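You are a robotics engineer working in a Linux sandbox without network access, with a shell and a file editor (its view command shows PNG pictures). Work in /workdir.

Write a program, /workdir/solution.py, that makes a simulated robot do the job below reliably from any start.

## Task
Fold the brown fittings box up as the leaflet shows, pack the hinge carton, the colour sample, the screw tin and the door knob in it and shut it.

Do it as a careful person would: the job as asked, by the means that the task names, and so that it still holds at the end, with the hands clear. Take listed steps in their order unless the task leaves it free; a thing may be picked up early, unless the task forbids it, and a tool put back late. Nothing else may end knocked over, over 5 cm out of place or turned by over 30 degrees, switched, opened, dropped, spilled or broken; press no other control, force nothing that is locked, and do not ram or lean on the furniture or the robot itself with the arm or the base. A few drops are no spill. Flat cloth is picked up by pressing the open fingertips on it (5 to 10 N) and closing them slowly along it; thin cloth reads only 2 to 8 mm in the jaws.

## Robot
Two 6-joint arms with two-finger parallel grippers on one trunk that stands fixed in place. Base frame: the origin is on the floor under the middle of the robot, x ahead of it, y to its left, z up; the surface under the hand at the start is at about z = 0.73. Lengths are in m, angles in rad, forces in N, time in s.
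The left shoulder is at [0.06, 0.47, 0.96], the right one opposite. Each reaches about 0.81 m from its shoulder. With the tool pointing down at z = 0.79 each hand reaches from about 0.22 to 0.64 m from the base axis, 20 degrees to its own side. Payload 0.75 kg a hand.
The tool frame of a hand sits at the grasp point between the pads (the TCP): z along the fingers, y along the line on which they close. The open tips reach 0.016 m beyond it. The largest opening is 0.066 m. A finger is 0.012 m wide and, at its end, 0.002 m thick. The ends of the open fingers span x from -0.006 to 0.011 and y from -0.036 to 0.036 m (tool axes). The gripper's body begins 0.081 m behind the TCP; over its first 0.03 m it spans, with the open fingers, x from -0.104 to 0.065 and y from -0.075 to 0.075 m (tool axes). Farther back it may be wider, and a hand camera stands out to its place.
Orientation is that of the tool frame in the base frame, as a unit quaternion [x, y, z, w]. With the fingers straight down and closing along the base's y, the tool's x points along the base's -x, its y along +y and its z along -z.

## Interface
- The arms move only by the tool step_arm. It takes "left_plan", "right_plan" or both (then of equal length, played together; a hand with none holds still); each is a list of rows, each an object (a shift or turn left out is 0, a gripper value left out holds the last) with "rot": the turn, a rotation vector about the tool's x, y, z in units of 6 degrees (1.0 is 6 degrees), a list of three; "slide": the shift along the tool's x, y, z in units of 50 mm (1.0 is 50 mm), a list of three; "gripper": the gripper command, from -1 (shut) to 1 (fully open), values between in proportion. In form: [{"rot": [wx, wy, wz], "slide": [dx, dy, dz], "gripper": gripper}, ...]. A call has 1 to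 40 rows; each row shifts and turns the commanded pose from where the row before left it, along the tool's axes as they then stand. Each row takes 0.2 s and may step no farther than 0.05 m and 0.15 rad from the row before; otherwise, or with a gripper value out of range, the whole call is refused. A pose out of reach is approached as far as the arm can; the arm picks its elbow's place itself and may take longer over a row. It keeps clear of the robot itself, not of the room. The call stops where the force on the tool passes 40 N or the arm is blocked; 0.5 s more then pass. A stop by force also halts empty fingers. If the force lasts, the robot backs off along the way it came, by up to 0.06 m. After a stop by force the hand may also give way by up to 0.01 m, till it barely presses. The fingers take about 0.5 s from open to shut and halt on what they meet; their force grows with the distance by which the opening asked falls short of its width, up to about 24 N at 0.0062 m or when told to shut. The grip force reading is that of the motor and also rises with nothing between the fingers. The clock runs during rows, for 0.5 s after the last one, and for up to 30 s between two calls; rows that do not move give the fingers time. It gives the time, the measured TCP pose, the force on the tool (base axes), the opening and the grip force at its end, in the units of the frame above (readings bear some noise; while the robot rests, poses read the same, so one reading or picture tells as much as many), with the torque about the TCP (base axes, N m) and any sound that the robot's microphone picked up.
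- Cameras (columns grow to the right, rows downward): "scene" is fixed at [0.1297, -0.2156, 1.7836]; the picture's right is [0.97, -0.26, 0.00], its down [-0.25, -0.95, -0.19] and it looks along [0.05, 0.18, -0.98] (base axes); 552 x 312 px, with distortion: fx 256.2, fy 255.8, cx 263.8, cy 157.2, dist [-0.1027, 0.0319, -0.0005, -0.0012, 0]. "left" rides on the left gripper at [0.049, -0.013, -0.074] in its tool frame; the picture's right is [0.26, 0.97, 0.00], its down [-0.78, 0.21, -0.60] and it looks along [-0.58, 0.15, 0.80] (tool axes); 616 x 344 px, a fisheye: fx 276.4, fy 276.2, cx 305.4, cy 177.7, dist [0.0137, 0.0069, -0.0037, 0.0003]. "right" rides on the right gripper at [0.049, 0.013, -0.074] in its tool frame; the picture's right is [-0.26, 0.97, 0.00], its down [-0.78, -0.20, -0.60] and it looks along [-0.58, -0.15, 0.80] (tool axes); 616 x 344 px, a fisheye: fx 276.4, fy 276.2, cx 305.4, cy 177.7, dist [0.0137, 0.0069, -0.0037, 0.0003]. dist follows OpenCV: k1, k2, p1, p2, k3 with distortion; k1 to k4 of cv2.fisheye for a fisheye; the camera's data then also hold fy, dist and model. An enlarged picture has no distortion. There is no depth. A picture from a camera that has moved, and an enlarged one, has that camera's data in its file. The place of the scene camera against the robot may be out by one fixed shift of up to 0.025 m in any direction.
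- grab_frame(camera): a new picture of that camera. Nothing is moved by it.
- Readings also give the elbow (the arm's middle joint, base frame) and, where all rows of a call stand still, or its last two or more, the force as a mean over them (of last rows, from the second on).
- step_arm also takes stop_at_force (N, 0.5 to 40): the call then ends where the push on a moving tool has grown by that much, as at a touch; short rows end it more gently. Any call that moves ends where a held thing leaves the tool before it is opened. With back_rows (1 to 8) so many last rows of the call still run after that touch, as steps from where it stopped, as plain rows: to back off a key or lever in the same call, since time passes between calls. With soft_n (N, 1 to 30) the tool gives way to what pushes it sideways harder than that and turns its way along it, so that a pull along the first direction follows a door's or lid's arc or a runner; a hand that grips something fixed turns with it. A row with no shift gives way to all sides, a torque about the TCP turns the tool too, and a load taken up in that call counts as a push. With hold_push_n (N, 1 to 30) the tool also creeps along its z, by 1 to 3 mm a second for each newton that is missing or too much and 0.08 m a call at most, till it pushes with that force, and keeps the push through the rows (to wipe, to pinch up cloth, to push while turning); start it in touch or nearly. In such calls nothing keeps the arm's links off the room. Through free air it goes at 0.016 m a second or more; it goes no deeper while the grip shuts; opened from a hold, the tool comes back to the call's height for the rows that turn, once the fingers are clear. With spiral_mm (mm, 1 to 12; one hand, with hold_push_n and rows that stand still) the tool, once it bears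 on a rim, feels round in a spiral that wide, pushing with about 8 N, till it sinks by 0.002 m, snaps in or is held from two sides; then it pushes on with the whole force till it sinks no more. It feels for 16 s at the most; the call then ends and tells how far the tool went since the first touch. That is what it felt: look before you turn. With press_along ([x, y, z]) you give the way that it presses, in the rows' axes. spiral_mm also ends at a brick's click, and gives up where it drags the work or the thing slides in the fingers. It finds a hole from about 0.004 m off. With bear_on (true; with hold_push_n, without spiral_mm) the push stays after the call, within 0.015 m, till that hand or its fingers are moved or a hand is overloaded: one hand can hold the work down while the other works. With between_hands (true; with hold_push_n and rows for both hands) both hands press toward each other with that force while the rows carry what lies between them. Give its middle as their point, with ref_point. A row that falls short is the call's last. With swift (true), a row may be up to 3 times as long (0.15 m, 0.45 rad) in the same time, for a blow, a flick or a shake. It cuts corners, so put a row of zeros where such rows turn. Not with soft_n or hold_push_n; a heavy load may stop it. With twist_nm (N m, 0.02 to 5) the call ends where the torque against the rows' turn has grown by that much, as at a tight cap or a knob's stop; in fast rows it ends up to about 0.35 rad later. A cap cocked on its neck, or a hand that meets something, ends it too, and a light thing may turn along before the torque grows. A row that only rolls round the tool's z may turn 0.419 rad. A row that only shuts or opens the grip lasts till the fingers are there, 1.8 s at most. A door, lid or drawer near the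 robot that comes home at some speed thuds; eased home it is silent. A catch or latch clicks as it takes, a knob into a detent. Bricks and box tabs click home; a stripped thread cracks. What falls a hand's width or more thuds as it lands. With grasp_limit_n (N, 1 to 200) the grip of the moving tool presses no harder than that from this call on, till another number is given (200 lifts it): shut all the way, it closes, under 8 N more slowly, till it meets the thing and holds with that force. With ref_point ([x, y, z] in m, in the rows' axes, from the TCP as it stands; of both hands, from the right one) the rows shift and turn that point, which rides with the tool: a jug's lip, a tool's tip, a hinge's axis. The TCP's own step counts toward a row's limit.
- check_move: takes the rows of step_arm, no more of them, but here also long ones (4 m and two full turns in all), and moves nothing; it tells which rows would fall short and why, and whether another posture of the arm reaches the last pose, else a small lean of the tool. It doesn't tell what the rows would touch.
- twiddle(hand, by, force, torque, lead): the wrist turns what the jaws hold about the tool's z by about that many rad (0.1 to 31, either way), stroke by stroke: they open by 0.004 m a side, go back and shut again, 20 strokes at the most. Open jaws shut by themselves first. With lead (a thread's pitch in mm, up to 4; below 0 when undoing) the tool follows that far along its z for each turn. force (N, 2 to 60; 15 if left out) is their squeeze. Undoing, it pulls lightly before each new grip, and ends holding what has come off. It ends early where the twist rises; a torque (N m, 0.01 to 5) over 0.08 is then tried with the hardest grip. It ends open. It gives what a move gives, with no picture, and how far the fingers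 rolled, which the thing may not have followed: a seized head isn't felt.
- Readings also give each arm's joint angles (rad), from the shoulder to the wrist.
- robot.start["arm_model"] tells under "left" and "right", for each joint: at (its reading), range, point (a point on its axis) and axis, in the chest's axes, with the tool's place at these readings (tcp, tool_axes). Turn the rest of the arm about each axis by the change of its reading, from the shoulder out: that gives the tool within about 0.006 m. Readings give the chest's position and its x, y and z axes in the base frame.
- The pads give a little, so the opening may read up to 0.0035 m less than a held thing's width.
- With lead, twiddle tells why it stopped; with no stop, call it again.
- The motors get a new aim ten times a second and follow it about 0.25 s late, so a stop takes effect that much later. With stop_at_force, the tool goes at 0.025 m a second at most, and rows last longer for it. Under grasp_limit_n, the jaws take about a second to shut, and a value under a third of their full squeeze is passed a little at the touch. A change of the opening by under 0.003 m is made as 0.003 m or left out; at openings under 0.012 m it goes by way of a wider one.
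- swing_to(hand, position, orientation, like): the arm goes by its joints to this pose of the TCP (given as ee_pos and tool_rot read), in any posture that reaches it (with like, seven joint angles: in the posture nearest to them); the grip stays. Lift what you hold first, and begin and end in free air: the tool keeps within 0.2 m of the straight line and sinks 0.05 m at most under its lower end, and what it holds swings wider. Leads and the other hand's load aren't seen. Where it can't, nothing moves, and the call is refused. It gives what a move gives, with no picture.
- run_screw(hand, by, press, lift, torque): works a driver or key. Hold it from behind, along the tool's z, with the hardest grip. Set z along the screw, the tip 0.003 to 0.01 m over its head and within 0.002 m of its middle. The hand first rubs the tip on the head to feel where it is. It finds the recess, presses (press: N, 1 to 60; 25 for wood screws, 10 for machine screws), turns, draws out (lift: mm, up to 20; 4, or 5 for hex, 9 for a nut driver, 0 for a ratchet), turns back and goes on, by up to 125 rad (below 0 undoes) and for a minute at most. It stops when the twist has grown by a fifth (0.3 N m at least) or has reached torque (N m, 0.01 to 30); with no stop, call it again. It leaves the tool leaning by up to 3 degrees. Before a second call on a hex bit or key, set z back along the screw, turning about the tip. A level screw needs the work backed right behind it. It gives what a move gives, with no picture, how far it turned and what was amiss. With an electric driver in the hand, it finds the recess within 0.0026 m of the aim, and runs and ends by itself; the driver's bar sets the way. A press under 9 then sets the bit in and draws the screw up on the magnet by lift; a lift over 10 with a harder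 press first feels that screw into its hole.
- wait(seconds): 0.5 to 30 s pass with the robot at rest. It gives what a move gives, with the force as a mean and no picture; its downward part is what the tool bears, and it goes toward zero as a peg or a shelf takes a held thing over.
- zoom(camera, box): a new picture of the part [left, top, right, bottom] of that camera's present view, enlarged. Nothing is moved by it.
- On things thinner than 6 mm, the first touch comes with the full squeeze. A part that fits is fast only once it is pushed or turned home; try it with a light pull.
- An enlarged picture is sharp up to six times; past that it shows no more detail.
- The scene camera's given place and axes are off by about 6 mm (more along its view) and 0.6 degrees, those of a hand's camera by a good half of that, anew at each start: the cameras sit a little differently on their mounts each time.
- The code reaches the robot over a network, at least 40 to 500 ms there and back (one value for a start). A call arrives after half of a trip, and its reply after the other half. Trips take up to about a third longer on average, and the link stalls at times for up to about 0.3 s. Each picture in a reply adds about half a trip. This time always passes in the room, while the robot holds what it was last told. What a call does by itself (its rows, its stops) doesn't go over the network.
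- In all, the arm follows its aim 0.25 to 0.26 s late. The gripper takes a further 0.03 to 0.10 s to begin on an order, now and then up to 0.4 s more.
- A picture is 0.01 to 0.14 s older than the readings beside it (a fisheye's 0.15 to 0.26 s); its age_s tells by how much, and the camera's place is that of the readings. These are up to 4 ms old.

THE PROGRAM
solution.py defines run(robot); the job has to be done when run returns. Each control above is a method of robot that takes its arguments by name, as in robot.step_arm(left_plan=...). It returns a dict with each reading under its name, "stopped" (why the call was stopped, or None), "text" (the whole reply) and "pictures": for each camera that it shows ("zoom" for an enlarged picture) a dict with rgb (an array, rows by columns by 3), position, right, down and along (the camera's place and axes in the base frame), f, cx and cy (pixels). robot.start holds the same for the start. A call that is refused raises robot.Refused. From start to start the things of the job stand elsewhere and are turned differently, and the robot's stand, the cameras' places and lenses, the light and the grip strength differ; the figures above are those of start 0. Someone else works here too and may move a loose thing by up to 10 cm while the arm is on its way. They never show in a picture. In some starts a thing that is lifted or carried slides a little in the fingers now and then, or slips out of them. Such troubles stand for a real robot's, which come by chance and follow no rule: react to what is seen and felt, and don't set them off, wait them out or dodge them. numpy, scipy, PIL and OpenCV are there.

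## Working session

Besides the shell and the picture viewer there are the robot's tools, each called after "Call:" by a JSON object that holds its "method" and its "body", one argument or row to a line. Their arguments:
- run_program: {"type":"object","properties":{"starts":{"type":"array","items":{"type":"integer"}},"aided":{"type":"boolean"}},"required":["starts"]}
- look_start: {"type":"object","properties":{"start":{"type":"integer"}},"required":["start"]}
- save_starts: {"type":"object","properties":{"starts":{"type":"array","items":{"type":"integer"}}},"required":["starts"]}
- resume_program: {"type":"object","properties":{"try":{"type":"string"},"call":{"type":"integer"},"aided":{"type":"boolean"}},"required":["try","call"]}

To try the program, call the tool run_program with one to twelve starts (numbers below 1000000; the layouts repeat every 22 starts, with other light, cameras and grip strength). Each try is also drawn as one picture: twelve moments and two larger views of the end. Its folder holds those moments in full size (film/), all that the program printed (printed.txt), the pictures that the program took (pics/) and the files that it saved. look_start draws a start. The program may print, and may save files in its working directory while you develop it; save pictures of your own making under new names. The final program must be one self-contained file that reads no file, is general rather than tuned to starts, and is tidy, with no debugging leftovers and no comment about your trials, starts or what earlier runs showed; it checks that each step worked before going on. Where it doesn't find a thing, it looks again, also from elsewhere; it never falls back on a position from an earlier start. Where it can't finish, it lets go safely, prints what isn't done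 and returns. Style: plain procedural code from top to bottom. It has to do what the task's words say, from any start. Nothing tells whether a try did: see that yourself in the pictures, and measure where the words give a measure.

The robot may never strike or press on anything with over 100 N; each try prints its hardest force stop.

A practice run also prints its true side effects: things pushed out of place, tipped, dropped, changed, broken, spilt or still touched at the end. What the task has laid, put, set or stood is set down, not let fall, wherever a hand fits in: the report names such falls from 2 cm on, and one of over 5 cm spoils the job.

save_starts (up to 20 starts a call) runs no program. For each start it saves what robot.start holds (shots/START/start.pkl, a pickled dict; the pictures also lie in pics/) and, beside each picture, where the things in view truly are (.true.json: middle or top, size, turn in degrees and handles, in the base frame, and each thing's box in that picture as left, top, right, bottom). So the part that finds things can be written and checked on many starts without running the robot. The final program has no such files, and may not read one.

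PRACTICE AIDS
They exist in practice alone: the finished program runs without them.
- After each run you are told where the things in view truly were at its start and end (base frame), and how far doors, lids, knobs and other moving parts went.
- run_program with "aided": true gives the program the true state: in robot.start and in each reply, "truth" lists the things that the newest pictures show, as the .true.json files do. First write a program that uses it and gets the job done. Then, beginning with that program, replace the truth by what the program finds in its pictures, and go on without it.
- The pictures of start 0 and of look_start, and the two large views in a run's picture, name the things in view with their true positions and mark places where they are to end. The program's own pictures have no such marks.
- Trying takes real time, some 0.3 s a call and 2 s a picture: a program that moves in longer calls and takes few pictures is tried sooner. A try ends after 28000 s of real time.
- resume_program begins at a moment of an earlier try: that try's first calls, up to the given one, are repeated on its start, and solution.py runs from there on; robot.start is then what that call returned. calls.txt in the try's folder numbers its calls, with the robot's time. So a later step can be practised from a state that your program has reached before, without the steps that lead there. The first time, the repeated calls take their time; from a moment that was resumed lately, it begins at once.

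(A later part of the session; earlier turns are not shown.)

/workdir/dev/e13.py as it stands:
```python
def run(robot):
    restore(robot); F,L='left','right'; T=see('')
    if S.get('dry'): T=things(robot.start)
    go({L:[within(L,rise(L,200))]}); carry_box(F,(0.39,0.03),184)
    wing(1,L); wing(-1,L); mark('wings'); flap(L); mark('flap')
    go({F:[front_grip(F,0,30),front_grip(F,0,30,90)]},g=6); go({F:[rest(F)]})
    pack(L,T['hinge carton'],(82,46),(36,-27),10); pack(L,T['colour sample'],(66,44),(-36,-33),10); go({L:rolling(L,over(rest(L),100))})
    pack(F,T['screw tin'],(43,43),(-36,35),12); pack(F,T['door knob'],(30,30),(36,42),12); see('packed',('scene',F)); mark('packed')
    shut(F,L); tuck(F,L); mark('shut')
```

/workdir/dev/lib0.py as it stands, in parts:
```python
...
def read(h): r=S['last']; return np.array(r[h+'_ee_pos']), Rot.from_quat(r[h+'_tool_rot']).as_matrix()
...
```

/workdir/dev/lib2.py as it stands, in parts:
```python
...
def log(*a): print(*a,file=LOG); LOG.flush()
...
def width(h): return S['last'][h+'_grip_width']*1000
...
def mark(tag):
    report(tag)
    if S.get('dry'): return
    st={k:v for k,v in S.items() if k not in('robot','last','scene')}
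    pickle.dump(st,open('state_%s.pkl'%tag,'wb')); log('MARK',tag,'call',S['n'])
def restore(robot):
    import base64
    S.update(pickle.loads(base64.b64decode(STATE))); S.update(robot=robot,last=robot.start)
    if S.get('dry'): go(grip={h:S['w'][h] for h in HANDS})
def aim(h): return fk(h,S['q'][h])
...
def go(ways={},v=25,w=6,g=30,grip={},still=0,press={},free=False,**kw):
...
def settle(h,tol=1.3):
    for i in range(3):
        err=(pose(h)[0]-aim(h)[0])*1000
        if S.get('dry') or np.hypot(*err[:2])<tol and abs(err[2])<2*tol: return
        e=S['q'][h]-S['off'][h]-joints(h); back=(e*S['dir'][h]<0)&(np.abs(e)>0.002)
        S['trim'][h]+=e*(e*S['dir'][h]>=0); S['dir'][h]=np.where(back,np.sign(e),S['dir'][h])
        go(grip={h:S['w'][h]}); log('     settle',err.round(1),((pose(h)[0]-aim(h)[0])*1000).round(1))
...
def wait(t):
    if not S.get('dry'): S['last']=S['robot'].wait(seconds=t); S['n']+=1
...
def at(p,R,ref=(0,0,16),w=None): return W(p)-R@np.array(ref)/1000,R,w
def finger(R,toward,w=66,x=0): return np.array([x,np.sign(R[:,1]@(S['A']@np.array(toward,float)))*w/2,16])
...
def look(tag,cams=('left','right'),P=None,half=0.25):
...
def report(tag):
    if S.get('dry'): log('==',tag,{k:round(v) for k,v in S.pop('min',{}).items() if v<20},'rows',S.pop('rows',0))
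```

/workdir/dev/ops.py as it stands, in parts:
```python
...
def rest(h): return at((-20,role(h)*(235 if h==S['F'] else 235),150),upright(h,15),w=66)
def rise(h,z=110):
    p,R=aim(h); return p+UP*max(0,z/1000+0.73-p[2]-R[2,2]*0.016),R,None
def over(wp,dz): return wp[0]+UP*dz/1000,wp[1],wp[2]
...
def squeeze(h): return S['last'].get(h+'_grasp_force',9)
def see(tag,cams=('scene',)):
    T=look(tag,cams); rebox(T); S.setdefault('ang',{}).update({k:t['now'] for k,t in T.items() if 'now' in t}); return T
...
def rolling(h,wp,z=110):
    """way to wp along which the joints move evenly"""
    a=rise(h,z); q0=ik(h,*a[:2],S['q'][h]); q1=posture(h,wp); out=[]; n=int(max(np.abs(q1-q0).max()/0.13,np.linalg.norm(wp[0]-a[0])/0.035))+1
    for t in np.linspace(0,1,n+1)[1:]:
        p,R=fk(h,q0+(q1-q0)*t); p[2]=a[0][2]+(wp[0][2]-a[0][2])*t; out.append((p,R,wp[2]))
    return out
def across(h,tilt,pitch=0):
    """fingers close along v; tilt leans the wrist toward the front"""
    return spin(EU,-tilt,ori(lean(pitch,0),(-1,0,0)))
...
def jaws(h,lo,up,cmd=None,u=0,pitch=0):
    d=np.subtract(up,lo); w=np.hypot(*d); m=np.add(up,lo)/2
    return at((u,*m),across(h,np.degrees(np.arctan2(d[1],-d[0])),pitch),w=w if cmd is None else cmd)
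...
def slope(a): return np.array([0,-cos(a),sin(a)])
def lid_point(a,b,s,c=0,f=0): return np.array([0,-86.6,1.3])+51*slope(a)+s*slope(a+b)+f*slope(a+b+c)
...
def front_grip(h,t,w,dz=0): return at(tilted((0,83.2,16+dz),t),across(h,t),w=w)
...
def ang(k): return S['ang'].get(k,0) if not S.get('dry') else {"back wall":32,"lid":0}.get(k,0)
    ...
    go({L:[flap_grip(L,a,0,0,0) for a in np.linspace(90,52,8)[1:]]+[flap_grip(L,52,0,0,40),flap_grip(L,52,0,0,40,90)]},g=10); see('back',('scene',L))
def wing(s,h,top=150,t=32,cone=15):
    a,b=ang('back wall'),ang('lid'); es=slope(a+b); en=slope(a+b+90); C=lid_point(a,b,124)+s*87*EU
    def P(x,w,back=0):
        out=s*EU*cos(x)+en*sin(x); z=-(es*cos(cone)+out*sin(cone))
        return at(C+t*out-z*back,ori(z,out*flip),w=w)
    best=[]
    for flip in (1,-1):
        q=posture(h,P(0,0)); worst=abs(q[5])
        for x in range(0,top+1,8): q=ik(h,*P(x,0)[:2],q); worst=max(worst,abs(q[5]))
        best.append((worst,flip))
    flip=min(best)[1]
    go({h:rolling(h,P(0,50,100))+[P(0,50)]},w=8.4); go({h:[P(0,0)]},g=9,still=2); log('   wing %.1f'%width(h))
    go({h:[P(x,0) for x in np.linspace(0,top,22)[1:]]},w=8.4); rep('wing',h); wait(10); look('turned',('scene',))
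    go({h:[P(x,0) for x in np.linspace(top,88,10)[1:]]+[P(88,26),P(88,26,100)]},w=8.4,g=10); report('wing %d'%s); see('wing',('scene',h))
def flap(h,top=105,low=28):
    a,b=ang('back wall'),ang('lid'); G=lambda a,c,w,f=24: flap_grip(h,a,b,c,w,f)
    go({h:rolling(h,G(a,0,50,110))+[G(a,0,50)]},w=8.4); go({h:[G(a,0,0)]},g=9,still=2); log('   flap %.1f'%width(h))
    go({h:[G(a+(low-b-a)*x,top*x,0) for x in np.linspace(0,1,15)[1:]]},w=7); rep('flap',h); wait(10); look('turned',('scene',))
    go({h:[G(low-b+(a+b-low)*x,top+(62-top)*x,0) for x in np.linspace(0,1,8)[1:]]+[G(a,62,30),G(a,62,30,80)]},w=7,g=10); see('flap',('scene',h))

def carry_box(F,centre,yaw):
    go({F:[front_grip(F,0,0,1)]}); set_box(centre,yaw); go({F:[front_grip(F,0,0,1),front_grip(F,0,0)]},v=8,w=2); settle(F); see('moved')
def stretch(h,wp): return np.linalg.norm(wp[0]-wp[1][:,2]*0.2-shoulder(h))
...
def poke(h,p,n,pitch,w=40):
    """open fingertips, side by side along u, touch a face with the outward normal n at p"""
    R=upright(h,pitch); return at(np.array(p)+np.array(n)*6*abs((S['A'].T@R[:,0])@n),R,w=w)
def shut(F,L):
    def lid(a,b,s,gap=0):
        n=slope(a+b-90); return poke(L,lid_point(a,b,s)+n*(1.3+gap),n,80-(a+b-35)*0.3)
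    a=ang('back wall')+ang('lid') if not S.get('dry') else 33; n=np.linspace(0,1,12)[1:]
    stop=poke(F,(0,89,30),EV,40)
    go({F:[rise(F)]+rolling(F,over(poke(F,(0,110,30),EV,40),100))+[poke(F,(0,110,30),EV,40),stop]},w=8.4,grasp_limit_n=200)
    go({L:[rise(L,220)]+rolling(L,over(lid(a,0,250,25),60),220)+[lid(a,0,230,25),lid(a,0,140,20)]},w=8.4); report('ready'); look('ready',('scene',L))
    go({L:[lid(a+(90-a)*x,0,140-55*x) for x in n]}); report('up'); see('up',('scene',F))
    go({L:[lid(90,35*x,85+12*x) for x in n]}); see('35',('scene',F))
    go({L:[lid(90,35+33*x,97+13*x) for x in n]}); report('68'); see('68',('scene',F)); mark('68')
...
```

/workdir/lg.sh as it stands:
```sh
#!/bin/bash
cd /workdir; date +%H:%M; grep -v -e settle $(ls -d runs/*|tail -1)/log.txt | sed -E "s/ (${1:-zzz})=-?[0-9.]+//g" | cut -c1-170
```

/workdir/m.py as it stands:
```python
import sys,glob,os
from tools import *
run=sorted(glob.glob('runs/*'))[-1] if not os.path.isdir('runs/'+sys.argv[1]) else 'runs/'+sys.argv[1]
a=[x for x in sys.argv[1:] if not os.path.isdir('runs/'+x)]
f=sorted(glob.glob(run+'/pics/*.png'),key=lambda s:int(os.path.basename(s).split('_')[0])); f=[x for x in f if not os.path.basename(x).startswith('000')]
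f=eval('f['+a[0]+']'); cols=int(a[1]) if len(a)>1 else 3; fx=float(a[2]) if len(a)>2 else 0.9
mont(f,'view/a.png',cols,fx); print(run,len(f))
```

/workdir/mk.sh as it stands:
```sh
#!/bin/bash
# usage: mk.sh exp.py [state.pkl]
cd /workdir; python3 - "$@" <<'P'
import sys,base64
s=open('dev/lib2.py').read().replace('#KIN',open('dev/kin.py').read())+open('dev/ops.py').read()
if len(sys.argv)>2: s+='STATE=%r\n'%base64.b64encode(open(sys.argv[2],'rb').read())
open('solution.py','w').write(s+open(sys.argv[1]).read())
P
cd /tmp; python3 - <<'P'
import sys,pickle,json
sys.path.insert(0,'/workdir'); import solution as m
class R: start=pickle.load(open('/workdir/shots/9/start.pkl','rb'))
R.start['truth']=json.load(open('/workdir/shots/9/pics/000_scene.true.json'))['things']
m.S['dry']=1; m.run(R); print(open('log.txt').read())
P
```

```bash
cd /workdir && ./lg.sh 'lbe|rbe|ls|rs|lfe|rfe|fw|iw|wt'; ls $(ls -d runs/*|tail -1)/pics | grep png | tr '\n' ' '
```

```text
01:38
#342  box [0.406, 0.019, 0.733] 175.0 1 bw=32.3 lf=0.8
#349 moved box [0.39, 0.031, 0.735] -176.0 1 bw=32.2 lf=0.8
   wing 1.9
wing r tip [  66.7 -234.3  108.2] err [ 7.4 -7.1  1.3] rot [ 1.4  3.6 -4.3] F [ 4. -0.  3.] w 3.2
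#354 turned box [0.392, 0.027, 0.742] -176.0 7 bw=27.8 llw=136.4 lid=-4.1 lf=-12.7
#357 wing box [0.395, 0.029, 0.743] -176.0 6 llw=80.9 lid=-0.6 lf=-1.4
   wing 1.9
wing r tip [ -61.2 -228.5  107.1] err [-1.9 -1.6  0. ] rot [ 0.7 -2.5  2.6] F [-6. -4.  2.] w 2.2
#362 turned box [0.396, 0.033, 0.741] -177.0 4 llw=80.8 lid=-1.5 lf=-18.3 rlw=141.6
#365 wing box [0.393, 0.029, 0.742] -176.0 4 lid=-0.9 lf=-7.5 rlw=83.2
MARK wings call 365
   flap 1.9
flap r tip [   2.  -262.3  120.9] err [ 2.  -3.5  0.9] rot [0.3 0.3 0.5] F [-5. -7.  2.] w 1.9
#370 turned box [0.396, 0.031, 0.742] -176.0 3 llw=80.8 lid=1.3 lf=104.3 rlw=83.2
#373 flap box [0.394, 0.029, 0.743] -176.0 2 llw=80.8 lf=61.1 rlw=83.2
MARK flap call 373
   item 45.6
   lifted 45.4 [0.3, -0.2, -4.3]
put r tip [ 33.6 -27.9   4.7] err [-2.4 -0.9 -3.9] rot [-0.7  0.6  0.2] F [-6. -7.  3.] w 45.4
   item 43.5
   lifted 43.5 [0.5, 0.1, -2.8]
put r tip [-35.8 -30.6   8.1] err [0.2 2.4 1. ] rot [0.5 0.  0.1] F [-3. -4.  2.] w 43.5
   item 41.8
   lifted 41.8 [5.1, -2.2, -2.3]
put l tip [-36.3  36.4   8. ] err [-0.3  1.4 -0.7] rot [-0.2  0.   0.2] F [-0.  1.  5.] w 41.8
   item 27.5
   lifted 27.5 [1.1, 0.3, -4.1]
put l tip [37.3 42.9  6.6] err [ 1.3  0.9 -0.5] rot [-0.3 -0.   0.2] F [-2.  1.  2.] w 27.5
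#436 packed box [0.394, 0.029, 0.731] -176.0 0 llw=80.8 lid=-1.5 lf=61.0 rlw=83.1
MARK packed call 436
#440 ready box [0.394, 0.029, 0.731] -176.0 0 bw=30.4 llw=80.8 lid=-1.5 lf=61.0 rlw=83.1
#443 up box [0.394, 0.029, 0.731] -176.0 0 bw=84.2 llw=80.8 lid=5.7 lf=61.0 rlw=83.1
#446 35 box [0.394, 0.031, 0.731] -176.0 0 bw=90.5 llw=80.8 lid=29.8 lf=61.0 rlw=83.1
#449 68 box [0.422, 0.051, 0.731] -173.0 0 bw=91.1 llw=76.9 lid=40.4 lf=61.0 rlw=78.8
MARK 68 call 449
#452 pushed box [0.42, 0.06, 0.731] -174.0 0 bw=91.1 llw=76.7 lid=40.3 lf=61.0 rlw=78.0
#455 in box [0.429, 0.114, 0.731] -173.0 0 bw=91.1 llw=76.5 lid=40.4 lf=61.0 rlw=77.7
LIMIT right [ 0.8868  1.2235  0.4818  0.5439  1.0147 -0.9939]
399_right.png 400_scene.png 407_scene.png 412_scene.png 414_scene.png 415_right.png 420_scene.png 422_scene.png 423_right.png 428_scene.png 430_scene.png 431_right.png 496_scene.png 497_left.png 500_scene.png 501_right.png 503_scene.png 504_left.png 506_scene.png 507_left.png 509_scene.png 510_left.png 512_scene.png 513_left.png 515_scene.png 516_left.png 
```

```bash
cd /workdir && python3 - <<'E'
s=open('dev/ops.py').read()
s=s.replace("def wing(s,h,top=150,t=32,cone=15):\n","def wing(s,h,top=158,t=32):\n    cone=22 if s>0 else 14\n")
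s=s.replace("settle(F); see('moved')","settle(F); go(press={F:(0,0,-8)}); see('moved')")
s=s.replace("[G(a,0,50)]},w=8.4); go({h:[G(a,0,0)]}","[G(a,-6,50)]},w=8.4); go({h:[G(a,-6,0)]}")
open('dev/ops.py','w').write(s)
s=open('dev/e13.py').read()
s=s.replace("front_grip(F,0,30,90)]},g=6)","front_grip(F,0,30,90)]},g=6,press={F:(0,0,0)})")
open('dev/e13.py','w').write(s)
E
./mk.sh dev/e13.py runs/050_start9/state_back.pkl | grep -e == -e jump -e Err -e File | grep -v '{}'
```

```text
== wing 1 {'rreach': 4, 'rlim1': -1, 'rlim2': 18, 'rlim5': -1} rows 83
== pack {'llim1': 16} rows 122
```

Call:
{"method": "resume_program", "body": {
  "try": "050_start9",
  "call": 341,
  "aided": true
}}

```text
start 9: the program crashed; ended at 642 s after 9 calls; force stops 0; side effects: kit box front is still touched; kit box inner is still touched; picture: runs/052_start9/film.png
truly, at the start (base frame, m): brown fittings box middle [0.454, 0.073, 0.731], turned -175.0 degrees; hinge carton middle [0.514, -0.366, 0.741], turned 147.0 degrees; brown fittings box inside top [0.455, 0.072, 0.733], turned -175.0 degrees; colour sample middle [0.332, -0.374, 0.739], turned 44.0 degrees; screw tin middle [0.626, 0.203, 0.74], turned -38.0 degrees; door knob middle [0.569, 0.41, 0.741], turned 113.0 degrees; brown fittings box right front ear middle [0.328, 0.175, 0.731], turned to -0.0 degrees (shut 90.0, open 0.0); brown fittings box front wall middle [0.444, 0.185, 0.731], turned to -0.0 degrees (shut 90.0, open 0.0); brown fittings box wall top middle [0.442, 0.214, 0.731], turned to -0.0 degrees (shut 90.0, open 0.0); brown fittings box inner wall middle [0.439, 0.242, 0.731], turned to -0.0 degrees (shut 90.0, open 0.0); brown fittings box right lid wing middle [0.368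, -0.158, 0.731], turned to 0.0 degrees (shut 90.0, open 0.0); brown fittings box right side middle [0.338, 0.063, 0.731], turned to 0.0 degrees (shut 90.0, open 0.0); brown fittings box lid middle [0.474, -0.145, 0.731], turned to 0.0 degrees (shut 90.0, open 0.0); brown fittings box right back ear middle [0.348, -0.048, 0.731], turned to 0.0 degrees (shut 90.0, open 0.0); brown fittings box lid flap middle [0.483, -0.247, 0.731], turned to 0.0 degrees (shut 90.0, open 0.0); brown fittings box back wall middle [0.464, -0.038, 0.731], turned to -0.0 degrees (shut 90.0, open 0.0)
truly, at the end (base frame, m): brown fittings box middle [0.392, 0.031, 0.735], turned -176.0 degrees; hinge carton middle [0.514, -0.366, 0.741], turned 147.0 degrees; brown fittings box inside top [0.392, 0.029, 0.737], turned -176.0 degrees; colour sample middle [0.332, -0.374, 0.739], turned 44.0 degrees; screw tin middle [0.626, 0.203, 0.74], turned -38.0 degrees; door knob middle [0.569, 0.41, 0.741], turned 113.0 degrees; brown fittings box inner wall middle [0.387, 0.111, 0.762], turned to 95.8 degrees (shut 90.0, open 0.0); brown fittings box front wall middle [0.387, 0.117, 0.761], turned to 89.6 degrees (shut 90.0, open 0.0); brown fittings box wall top middle [0.387, 0.114, 0.787], turned to 84.8 degrees (shut 90.0, open 0.0); brown fittings box right front ear middle [0.325, 0.11, 0.761], turned to 89.6 degrees (shut 90.0, open 0.0); brown fittings box right side middle [0.301, 0.024, 0.762], turned to 90.0 degrees (shut 90.0, open 0.0); brown fittings box left side middle [0.484, 0.037, 0.76], turned to 90.0 degrees (shut 90.0, open 0.0); brown fittings box lid flap middle [0.412, -0.256, 0.858], turned to 0.8 degrees (shut 90.0, open 0.0); brown fittings box right back ear middle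 [0.335, -0.056, 0.761], turned to 90.5 degrees (shut 90.0, open 0.0); brown fittings box left back ear middle [0.461, -0.048, 0.76], turned to 89.8 degrees (shut 90.0, open 0.0); brown fittings box back wall middle [0.4, -0.078, 0.749], turned to 32.2 degrees (shut 90.0, open 0.0)
truly, parts that move: brown fittings box right front ear turns from 90 (shut) to 0 (open) degrees: -0 at the start, -0 to 89.6 on the way, 89.6 at the end; brown fittings box front wall turns from 90 (shut) to 0 (open) degrees: -0 at the start, -0 to 90 on the way, 89.6 at the end; brown fittings box wall top turns from 90 (shut) to 0 (open) degrees: -0 at the start, -0 to 85 on the way, 84.8 at the end; brown fittings box inner wall turns from 90 (shut) to 0 (open) degrees: -0 at the start, -0 to 95.8 on the way, 95.8 at the end; brown fittings box right lid wing turns from 90 (shut) to 0 (open) degrees: 0 at the start, 0 to 0 on the way, 0 at the end; brown fittings box right side turns from 90 (shut) to 0 (open) degrees: 0 at the start, 0 to 90 on the way, 90 at the end; brown fittings box lid turns from 90 (shut) to 0 (open) degrees: 0 at the start, 0 to 0 on the way, 0 at the end; brown fittings box right back ear turns from 90 (shut) to 0 (open) degrees: 0 at the start, 0 to 90.6 on the way, 90.5 at the end
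Traceback (most recent call last):
  File "solution.py", line 414, in run
    wing(1,L); wing(-1,L); mark('wings'); flap(L); mark('flap')
    ~~~~^^^^^
  File "solution.py", line 360, in wing
    go({h:rolling(h,P(0,50,100))+[P(0,50)]},w=8.4); go({h:[P(0,0)]},g=9,still=2); log('   wing %.1f'%width(h))
    ~~^^^^^^^^^^^^^^^^^^^^^^^^^^^^^^^^^^^^^^^^^^^^
  File "solution.py", line 97, in go
    if np.any(q<LIM[:,0]) or np.any(q>LIM[:,1]): log('LIMIT',h,q); raise RuntimeError('limit %s %s'%(h,q))
                                                                   ^^^^^^^^^^^^^^^^^^^^^^^^^^^^^^^^^^^^^^^
RuntimeError: limit right [0.0554 1.2643 0.3643 0.9983 1.9362 3.0808]
```

```bash
cd /workdir && ./lg.sh 'lbe|rbe|ls|rs|lfe|rfe|fw|iw|wt' | grep -v -e item -e lifted -e put; python3 m.py -16: 4 0.75
```

```text
01:39
#342  box [0.406, 0.019, 0.733] 175.0 1 bw=32.3 lf=0.8
#350 moved box [0.392, 0.031, 0.735] -176.0 0 bw=32.2 lf=0.8
LIMIT right [0.0554 1.2643 0.3643 0.9983 1.9362 3.0808]
runs/052_start9 3
```

View /workdir/view/a.png

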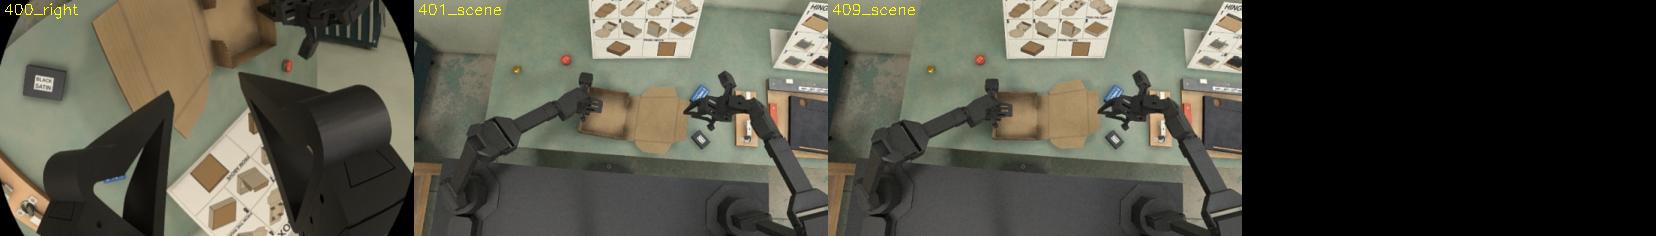

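```bash
cd /workdir && sed -i 's/cone=22 if s>0 else 14/cone=15/; s/rolling(h,P(0,50,100))/rolling(h,P(0,50,70))/; s/settle(F); go(press={F:(0,0,-8)})/settle(F); go({F:[front_grip(F,0,0,-3)]},press={F:(0,0,-8)})/' dev/ops.py && ./mk.sh dev/e13.py runs/050_start9/state_back.pkl | grep -e == -e jump -e Err -e File | grep -v '{}'
```

```text
== pack {'llim1': 16} rows 122
```

Call:
{"method": "resume_program", "body": {
  "try": "050_start9",
  "call": 341,
  "aided": true
}}

```text
start 9: the program ran to its end; ended at 923 s after 124 calls; force stops 0; side effects: none; picture: runs/053_start9/film.png
truly, at the start (base frame, m): brown fittings box middle [0.454, 0.073, 0.731], turned -175.0 degrees; hinge carton middle [0.514, -0.366, 0.741], turned 147.0 degrees; brown fittings box inside top [0.455, 0.072, 0.733], turned -175.0 degrees; colour sample middle [0.332, -0.374, 0.739], turned 44.0 degrees; screw tin middle [0.626, 0.203, 0.74], turned -38.0 degrees; door knob middle [0.569, 0.41, 0.741], turned 113.0 degrees; brown fittings box right front ear middle [0.328, 0.175, 0.731], turned to -0.0 degrees (shut 90.0, open 0.0); brown fittings box front wall middle [0.444, 0.185, 0.731], turned to -0.0 degrees (shut 90.0, open 0.0); brown fittings box wall top middle [0.442, 0.214, 0.731], turned to -0.0 degrees (shut 90.0, open 0.0); brown fittings box inner wall middle [0.439, 0.242, 0.731], turned to -0.0 degrees (shut 90.0, open 0.0); brown fittings box right lid wing middle [0.368, -0.158, 0.731], turned to 0.0 degrees (shut 90.0, open 0.0); brown fittings box right side middle [0.338, 0.063, 0.731], turned to 0.0 degrees (shut 90.0, open 0.0); brown fittings box lid middle [0.474, -0.145, 0.731], turned to 0.0 degrees (shut 90.0, open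 0.0); brown fittings box right back ear middle [0.348, -0.048, 0.731], turned to 0.0 degrees (shut 90.0, open 0.0); brown fittings box lid flap middle [0.483, -0.247, 0.731], turned to 0.0 degrees (shut 90.0, open 0.0); brown fittings box back wall middle [0.464, -0.038, 0.731], turned to -0.0 degrees (shut 90.0, open 0.0)
truly, at the end (base frame, m): brown fittings box middle [0.397, 0.027, 0.731], turned -178.0 degrees; hinge carton middle [0.429, 0.0, 0.744], turned -87.0 degrees; brown fittings box inside top [0.397, 0.025, 0.733], turned -178.0 degrees; colour sample middle [0.356, -0.016, 0.742], turned -87.0 degrees; screw tin middle [0.362, 0.062, 0.743], turned -100.0 degrees; door knob middle [0.434, 0.068, 0.744], turned 32.0 degrees; brown fittings box wall top middle [0.393, 0.11, 0.783], turned to 85.1 degrees (shut 90.0, open 0.0); brown fittings box front wall middle [0.393, 0.113, 0.757], turned to 89.5 degrees (shut 90.0, open 0.0); brown fittings box inner wall middle [0.393, 0.106, 0.758], turned to 94.1 degrees (shut 90.0, open 0.0); brown fittings box lid middle [0.401, -0.068, 0.85], turned to 54.2 degrees (shut 90.0, open 0.0); brown fittings box right lid wing middle [0.312, -0.052, 0.848], turned to 87.1 degrees (shut 90.0, open 0.0); brown fittings box lid flap middle [0.399, -0.032, 0.945], turned to 23.1 degrees (shut 90.0, open 0.0); brown fittings box back wall middle [0.401, -0.076, 0.752], turned to 52.0 degrees (shut 90.0, open 0.0); brown fittings box left lid wing middle [0.489, -0.045, 0.848], turned to 84.7 degrees (shut 90.0, open 0.0); brown fittings box right back ear middle [0.337, -0.06, 0.757], turned to 88.5 degrees (shut 90.0, open 0.0); brown fittings box left back ear middle [0.463, -0.055, 0.757], turned to 88.5 degrees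 (shut 90.0, open 0.0)
truly, parts that move: brown fittings box right front ear turns from 90 (shut) to 0 (open) degrees: -0 at the start, -0 to 89.9 on the way, 89.6 at the end; brown fittings box front wall turns from 90 (shut) to 0 (open) degrees: -0 at the start, -0 to 90.4 on the way, 89.5 at the end; brown fittings box wall top turns from 90 (shut) to 0 (open) degrees: -0 at the start, -0 to 85.6 on the way, 85.1 at the end; brown fittings box inner wall turns from 90 (shut) to 0 (open) degrees: -0 at the start, -0 to 95.8 on the way, 94.1 at the end; brown fittings box right lid wing turns from 90 (shut) to 0 (open) degrees: 0 at the start, 0 to 146.3 on the way, 87.1 at the end; brown fittings box right side turns from 90 (shut) to 0 (open) degrees: 0 at the start, 0 to 90 on the way, 89.9 at the end; brown fittings box lid turns from 90 (shut) to 0 (open) degrees: 0 at the start, -10 to 88.4 on the way, 54.2 at the end; brown fittings box right back ear turns from 90 (shut) to 0 (open) degrees: 0 at the start, 0 to 90.6 on the way, 88.5 at the end
```

```bash
cd /workdir && ./lg.sh 'lbe|rbe|ls|rs|lfe|rfe|fw|iw|wt' | grep -v -e item -e lifted -e put; python3 m.py -16: 4 0.7
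```

```text
01:45
#342  box [0.406, 0.019, 0.733] 175.0 1 bw=32.3 lf=0.8
#350 moved box [0.39, 0.03, 0.731] -176.0 0 bw=32.0 lf=0.8
   wing 1.9
wing r tip [  63.7 -236.6  101.9] err [ 6.3 -7.  -1.1] rot [ 1.2  4.  -4.6] F [3. 1. 0.] w 4.6
#355 turned box [0.388, 0.028, 0.735] -178.0 2 bw=31.1 llw=142.4 lid=-10.0 lf=-15.3
#358 wing box [0.389, 0.028, 0.731] -177.0 0 llw=84.7 lf=-5.3
   wing 1.9
wing r tip [ -57.5 -229.8  103.2] err [-0.1 -0.2  0.2] rot [ 0.7 -2.8  2.4] F [-2. -1.  2.] w 3.0
#363 turned box [0.388, 0.028, 0.731] -178.0 0 llw=84.7 lid=-2.3 lf=-14.8 rlw=146.3
#366 wing box [0.388, 0.028, 0.731] -178.0 0 lf=-5.3 rlw=87.1
MARK wings call 366
   flap 1.9
flap r tip [   0.6 -259.4  119.3] err [ 0.6 -0.5 -0.6] rot [0.2 0.  0.3] F [-6. -6.  1.] w 1.9
#371 turned box [0.389, 0.028, 0.731] -177.0 0 llw=84.7 lid=0.5 lf=104.1 rlw=87.1
#374 flap box [0.389, 0.027, 0.731] -177.0 0 llw=84.7 lid=-0.5 lf=61.0 rlw=87.1
MARK flap call 374
#434 packed box [0.388, 0.03, 0.731] -177.0 0 llw=84.6 lid=-0.9 lf=61.0 rlw=87.1
MARK packed call 434
#438 ready box [0.388, 0.03, 0.731] -177.0 0 bw=30.5 llw=84.6 lid=-0.9 lf=61.0 rlw=87.1
#441 up box [0.388, 0.03, 0.731] -177.0 0 bw=84.5 llw=84.6 lid=5.8 lf=60.9 rlw=87.1
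#444 35 box [0.388, 0.033, 0.731] -177.0 0 bw=90.5 llw=84.6 lid=29.8 lf=60.9 rlw=87.1
#447 68 box [0.388, 0.033, 0.731] -177.0 0 bw=90.5 llw=87.9 lid=66.5 lf=60.9 rlw=87.9
MARK 68 call 447
#450 pushed box [0.39, 0.026, 0.731] -177.0 0 bw=85.4 llw=87.9 lid=74.3 lf=80.3 rlw=87.9
#453 in box [0.395, 0.025, 0.731] -177.0 0 bw=90.5 llw=87.9 lid=74.5 lf=84.1 rlw=87.9
#458 pressed box [0.397, 0.027, 0.731] -178.0 0 bw=90.2 llw=88.0 lid=88.4 lf=7.2 rlw=88.0
#462 shut box [0.397, 0.027, 0.731] -178.0 0 bw=52.0 llw=84.7 lid=54.2 lf=23.1 rlw=87.1
#465 later box [0.397, 0.027, 0.731] -178.0 0 bw=52.0 llw=84.7 lid=54.2 lf=23.1 rlw=87.1
MARK shut call 465
runs/053_start9 16
```

View /workdir/view/a.png

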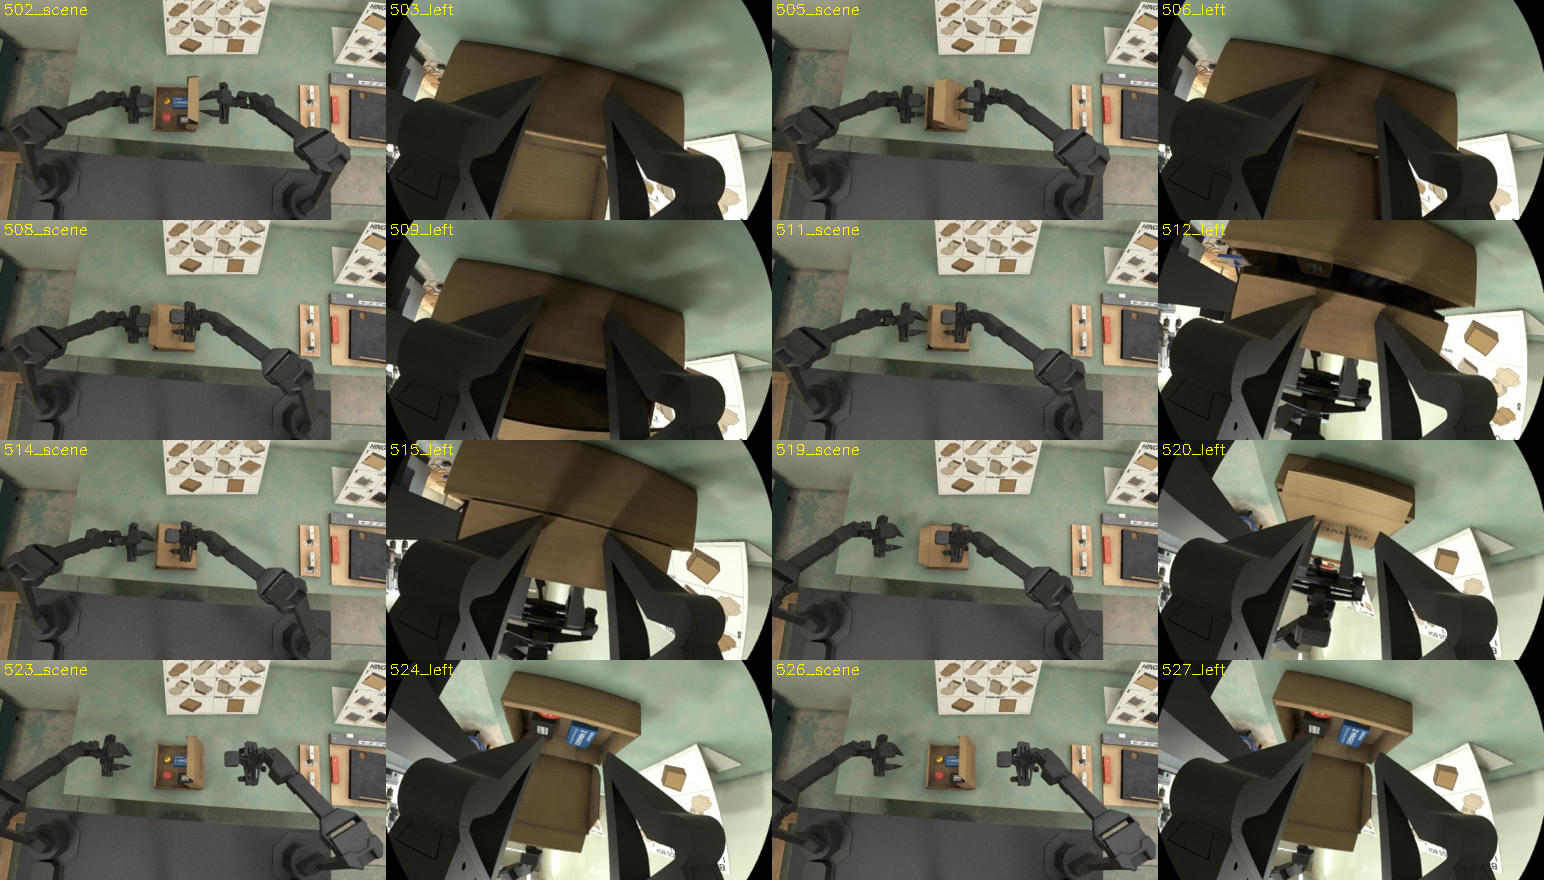

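```bash
cd /workdir && python3 - <<'E'
s=open('dev/ops.py').read()
s=s[:s.index('def shut(F,L)')]+'''def on_lid(L,a,b,s,gap=0):
    n=slope(a+b-90); return poke(L,lid_point(a,b,s)+n*(1.3+gap),n,80-(a+b-35)*0.17)
def shut(F,L):
    a=ang('back wall')+ang('lid') if not S.get('dry') else 33; n=np.linspace(0,1,12)[1:]
    stop=poke(F,(0,89,30),EV,40)
    go({F:[rise(F)]+rolling(F,over(poke(F,(0,110,30),EV,40),100))+[poke(F,(0,110,30),EV,40),stop]},w=8.4,grasp_limit_n=200)
    go({L:[rise(L,220)]+rolling(L,over(on_lid(L,a,0,250,25),60),220)+[on_lid(L,a,0,230,25),on_lid(L,a,0,140,20)]},w=8.4); report('ready')
    go({L:[on_lid(L,a+(90-a)*x,0,140-90*x) for x in n]}); report('up'); see('up',('scene',))
    go({L:[on_lid(L,90,66*x,50+18*x) for x in n]}); report('68'); see('68',('scene',F)); mark('68')
def tuck(F,L):
    def J(b,c,a,f): return jaws(F,(lid_point(90,b,163,c,f)+slope(b+c)*1.3)[1:],(lid_point(90,b,163-a)+slope(b)*1.3)[1:])
    go({F:[poke(F,(0,150,40),EV,40),poke(F,(0,160,130),EV,40)]}); wp=over(J(70,40,24,33),45)
    go({F:rolling(F,(wp[0]+S['A'][:,1]*0.04,*wp[1:]),150)+[wp]},w=8.4); go({F:[J(70,40,24,33)]},v=8,still=1); see('on',('scene',F))
    go({F:[J(70,40+73*x,24-2*x,33-11*x) for x in np.linspace(0,1,9)[1:]]},v=8,g=4,still=2); log('  w %.1f f %.1f'%(width(F),squeeze(F))); see('pushed',('scene',F))
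    go({F:[J(b,113,22,22) for b in (73,76,80)]},v=6); report('in'); see('in',('scene',F))
    go({L:[on_lid(L,90,80,70)]},v=6,press={L:(0,0,-2)}); wp=aim(F)
    go({F:[(wp[0]-wp[1][:,2]*0.02,wp[1],None),(wp[0]-wp[1][:,2]*0.07,wp[1],None)]},v=8); see('left',('scene',F))
    go({L:[on_lid(L,90,b,70) for b in (85,90)]},v=4); go(press={L:(0,0,-8)},still=2); see('pressed',('scene',F)); wait(12)
    go({L:[over((*aim(L),None),60),rest(L)]},press={L:(0,0,0)}); see('shut',('scene',F)); wait(20); see('later',('scene',F))
'''
open('dev/ops.py','w').write(s)
open('dev/e14.py','w').write('''def run(robot):
    restore(robot); F,L='left','right'; T=see('')
    shut(F,L); tuck(F,L); mark('shut')
''')
E
./mk.sh dev/e14.py runs/053_start9/state_packed.pkl | grep -e == -e jump -e Err -e File
```

```text
== ready {} rows 37
== up {} rows 12
== 68 {} rows 11
== 68 {} rows 0
== in {} rows 53
== shut {} rows 32
```

Call:
{"method": "resume_program", "body": {
  "try": "053_start9",
  "call": 434,
  "aided": true
}}

```text
start 9: the program ran to its end; ended at 940 s after 34 calls; force stops 0; side effects: none; picture: runs/054_start9/film.png
truly, at the start (base frame, m): brown fittings box middle [0.454, 0.073, 0.731], turned -175.0 degrees; hinge carton middle [0.514, -0.366, 0.741], turned 147.0 degrees; brown fittings box inside top [0.455, 0.072, 0.733], turned -175.0 degrees; colour sample middle [0.332, -0.374, 0.739], turned 44.0 degrees; screw tin middle [0.626, 0.203, 0.74], turned -38.0 degrees; door knob middle [0.569, 0.41, 0.741], turned 113.0 degrees; brown fittings box right front ear middle [0.328, 0.175, 0.731], turned to -0.0 degrees (shut 90.0, open 0.0); brown fittings box front wall middle [0.444, 0.185, 0.731], turned to -0.0 degrees (shut 90.0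, open 0.0); brown fittings box wall top middle [0.442, 0.214, 0.731], turned to -0.0 degrees (shut 90.0, open 0.0); brown fittings box inner wall middle [0.439, 0.242, 0.731], turned to -0.0 degrees (shut 90.0, open 0.0); brown fittings box right lid wing middle [0.368, -0.158, 0.731], turned to 0.0 degrees (shut 90.0, open 0.0); brown fittings box right side middle [0.338, 0.063, 0.731], turned to 0.0 degrees (shut 90.0, open 0.0); brown fittings box lid middle [0.474, -0.145, 0.731], turned to 0.0 degrees (shut 90.0, open 0.0); brown fittings box right back ear middle [0.348, -0.048, 0.731], turned to 0.0 degrees (shut 90.0, open 0.0); brown fittings box lid flap middle [0.483, -0.247, 0.731], turned to 0.0 degrees (shut 90.0, open 0.0); brown fittings box back wall middle [0.464, -0.038, 0.731], turned to -0.0 degrees (shut 90.0, open 0.0)
truly, at the end (base frame, m): brown fittings box middle [0.391, 0.012, 0.731], turned -178.0 degrees; hinge carton middle [0.423, -0.015, 0.744], turned -87.0 degrees; brown fittings box inside top [0.391, 0.01, 0.733], turned -178.0 degrees; colour sample middle [0.351, -0.03, 0.742], turned -88.0 degrees; screw tin middle [0.357, 0.047, 0.743], turned -100.0 degrees; door knob middle [0.429, 0.053, 0.744], turned 32.0 degrees; brown fittings box wall top middle [0.388, 0.095, 0.783], turned to 85.1 degrees (shut 90.0, open 0.0); brown fittings box front wall middle [0.388, 0.099, 0.757], turned to 89.5 degrees (shut 90.0, open 0.0); brown fittings box inner wall middle [0.388, 0.092, 0.758], turned to 94.1 degrees (shut 90.0, open 0.0); brown fittings box lid middle [0.395, -0.084, 0.85], turned to 53.6 degrees (shut 90.0, open 0.0); brown fittings box right lid wing middle [0.306, -0.068, 0.848], turned to 87.1 degrees (shut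 90.0, open 0.0); brown fittings box lid flap middle [0.393, -0.046, 0.942], turned to 36.8 degrees (shut 90.0, open 0.0); brown fittings box right side middle [0.3, 0.009, 0.757], turned to 89.9 degrees (shut 90.0, open 0.0); brown fittings box left side middle [0.483, 0.015, 0.757], turned to 89.9 degrees (shut 90.0, open 0.0); brown fittings box back wall middle [0.395, -0.09, 0.752], turned to 51.8 degrees (shut 90.0, open 0.0); brown fittings box left lid wing middle [0.483, -0.061, 0.848], turned to 84.7 degrees (shut 90.0, open 0.0)
truly, parts that move: brown fittings box right front ear turns from 90 (shut) to 0 (open) degrees: -0 at the start, -0 to 89.9 on the way, 89.6 at the end; brown fittings box front wall turns from 90 (shut) to 0 (open) degrees: -0 at the start, -0 to 90.4 on the way, 89.5 at the end; brown fittings box wall top turns from 90 (shut) to 0 (open) degrees: -0 at the start, -0 to 85.6 on the way, 85.1 at the end; brown fittings box inner wall turns from 90 (shut) to 0 (open) degrees: -0 at the start, -0 to 95.8 on the way, 94.1 at the end; brown fittings box right lid wing turns from 90 (shut) to 0 (open) degrees: 0 at the start, 0 to 146.3 on the way, 87.1 at the end; brown fittings box right side turns from 90 (shut) to 0 (open) degrees: 0 at the start, 0 to 90 on the way, 89.9 at the end; brown fittings box lid turns from 90 (shut) to 0 (open) degrees: 0 at the start, -10 to 87.5 on the way, 53.6 at the end; brown fittings box right back ear turns from 90 (shut) to 0 (open) degrees: 0 at the start, 0 to 90.6 on the way, 90 at the end
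```

```bash
cd /workdir && ./lg.sh 'lbe|rbe|ls|rs|lfe|rfe|fw|iw|wt' | grep -v -e item -e lifted -e put; python3 m.py -16: 4 0.7
```

```text
01:51
#435  box [0.388, 0.03, 0.731] -177.0 0 llw=84.6 lid=-0.9 lf=61.0 rlw=87.1
#439 up box [0.388, 0.03, 0.731] -177.0 0 bw=85.4 llw=84.6 lid=4.5 rlw=87.1
#442 68 box [0.388, 0.035, 0.731] -177.0 0 bw=90.5 llw=87.9 lid=62.4 lf=60.8 rlw=87.9
MARK 68 call 442
#447 on box [0.386, 0.037, 0.731] -178.0 0 bw=90.5 llw=87.9 lid=70.0 lf=60.8 rlw=87.9
  w 27.0 f 0.2
#450 pushed box [0.388, 0.027, 0.731] -178.0 0 bw=85.9 llw=87.9 lid=77.2 lf=72.9 rlw=87.9
#453 in box [0.391, 0.012, 0.731] -178.0 0 bw=86.8 llw=88.0 lid=84.9 lf=60.0 rlw=87.9
#457 left box [0.391, 0.012, 0.731] -178.0 0 bw=88.9 llw=88.0 lid=85.2 lf=52.5 rlw=87.9
#461 pressed box [0.391, 0.012, 0.731] -178.0 0 bw=90.5 llw=88.0 lid=86.8 lf=29.3 rlw=88.0
#465 shut box [0.391, 0.012, 0.731] -178.0 0 bw=51.8 lid=53.6 lf=36.8 rlw=87.1
#468 later box [0.391, 0.012, 0.731] -178.0 0 bw=51.8 lid=53.6 lf=36.8 rlw=87.1
MARK shut call 468
runs/054_start9 16
```

View /workdir/view/a.png

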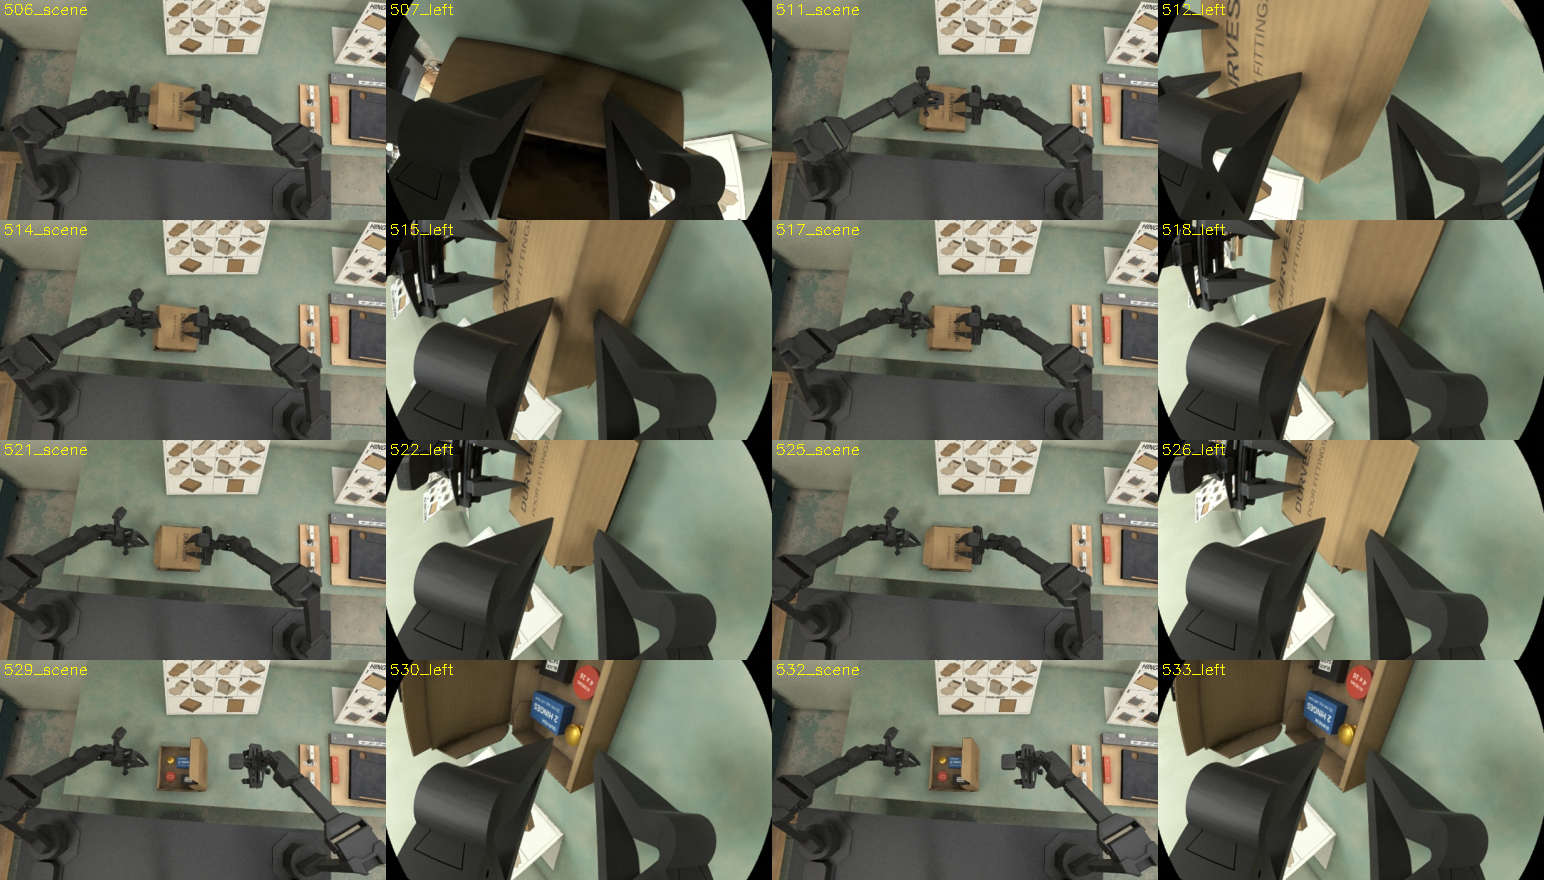

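```bash
cd /workdir && python3 - <<'E'
s=open('dev/ops.py').read()
s=s[:s.index('def on_lid(L')]+'''def on_lid(L,a,b,s,tilt,w,gap=0):
    R=across(L,-tilt); return at(lid_point(a,b,s)+slope(a+b-90)*(1.3+gap),R,finger(R,(0,1,1),w+2),w)
def astride(L,b,s=45):
    up=lid_point(90,b,s)+slope(b)*1.3; d=up[1:]-(-88,34); return on_lid(L,90,b,s,np.degrees(np.arctan2(d[1],d[0])),np.hypot(*d)-3)
def shut(F,L):
    a=ang('back wall')+ang('lid') if not S.get('dry') else 33; n=np.linspace(0,1,12)[1:]
    stop=poke(F,(0,88,30),EV,40)
    go({F:[rise(F)]+rolling(F,over(poke(F,(0,110,30),EV,40),100))+[poke(F,(0,110,30),EV,40),stop]},w=8.4,grasp_limit_n=200)
    go({L:[rise(L,220)]+rolling(L,over(on_lid(L,a,0,250,78,20,25),60),220)+[on_lid(L,a,0,230,78,20,25),on_lid(L,a,0,140,78,20,15)]},w=8.4); report('ready')
    go({L:[on_lid(L,a+(90-a)*x,0,140-100*x,78-18*x,20+34*x) for x in n]}); report('up'); see('up',('scene',))
    go({L:[on_lid(L,90,66*x,40+5*x,60-18*x,54) for x in n]+[astride(L,66)]}); report('68'); see('68',('scene',F)); mark('68')
def tuck(F,L):
    def J(b,c,a,f): return jaws(F,(lid_point(90,b,163,c,f)+slope(b+c)*1.3)[1:],(lid_point(90,b,163-a)+slope(b)*1.3)[1:])
    go({F:[poke(F,(0,150,40),EV,40),poke(F,(0,160,130),EV,40)]}); wp=over(J(69,45,24,39),45)
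    go({F:rolling(F,(wp[0]+S['A'][:,1]*0.04,*wp[1:]),150)+[wp]},w=8.4); go({F:[J(69,45,24,39)]},v=8,still=1); look('on',('scene',))
    go({F:[J(69,c,a,f) for c,a,f in ((60,24,35),(70,24,31),(80,24,28),(90,23,25),(100,23,23),(108,22,22),(116,22,22))]},v=8,g=4,still=2); log('  w %.1f f %.1f'%(width(F),squeeze(F))); look('pushed',('scene',F))
    go({F:[J(b,114,22,22) for b in (73,76,80)]},v=6); report('in'); look('in',('scene',F))
    go({L:[astride(L,80)]},v=6,press={L:(0,0,-2)}); wp=aim(F)
    go({F:[(wp[0]-wp[1][:,2]*0.02,wp[1],None),(wp[0]-wp[1][:,2]*0.07,wp[1],None)]},v=8); look('left',('scene',F))
    go({L:[astride(L,b) for b in (85,90)]},v=4); go(press={L:(0,0,-9)},still=2); look('pressed',('scene',F)); wait(12)
    go({L:[over((*aim(L),None),60)]+rolling(L,rest(L))},press={L:(0,0,0)}); see('shut',('scene',F)); wait(20); see('later',('scene',F))
'''
open('dev/ops.py','w').write(s)
E
./mk.sh dev/e14.py runs/053_start9/state_packed.pkl | grep -e == -e jump -e Err -e File
```

```text
== ready {} rows 40
== up {} rows 12
== 68 {} rows 12
== 68 {} rows 0
== in {} rows 56
== shut {} rows 48
```

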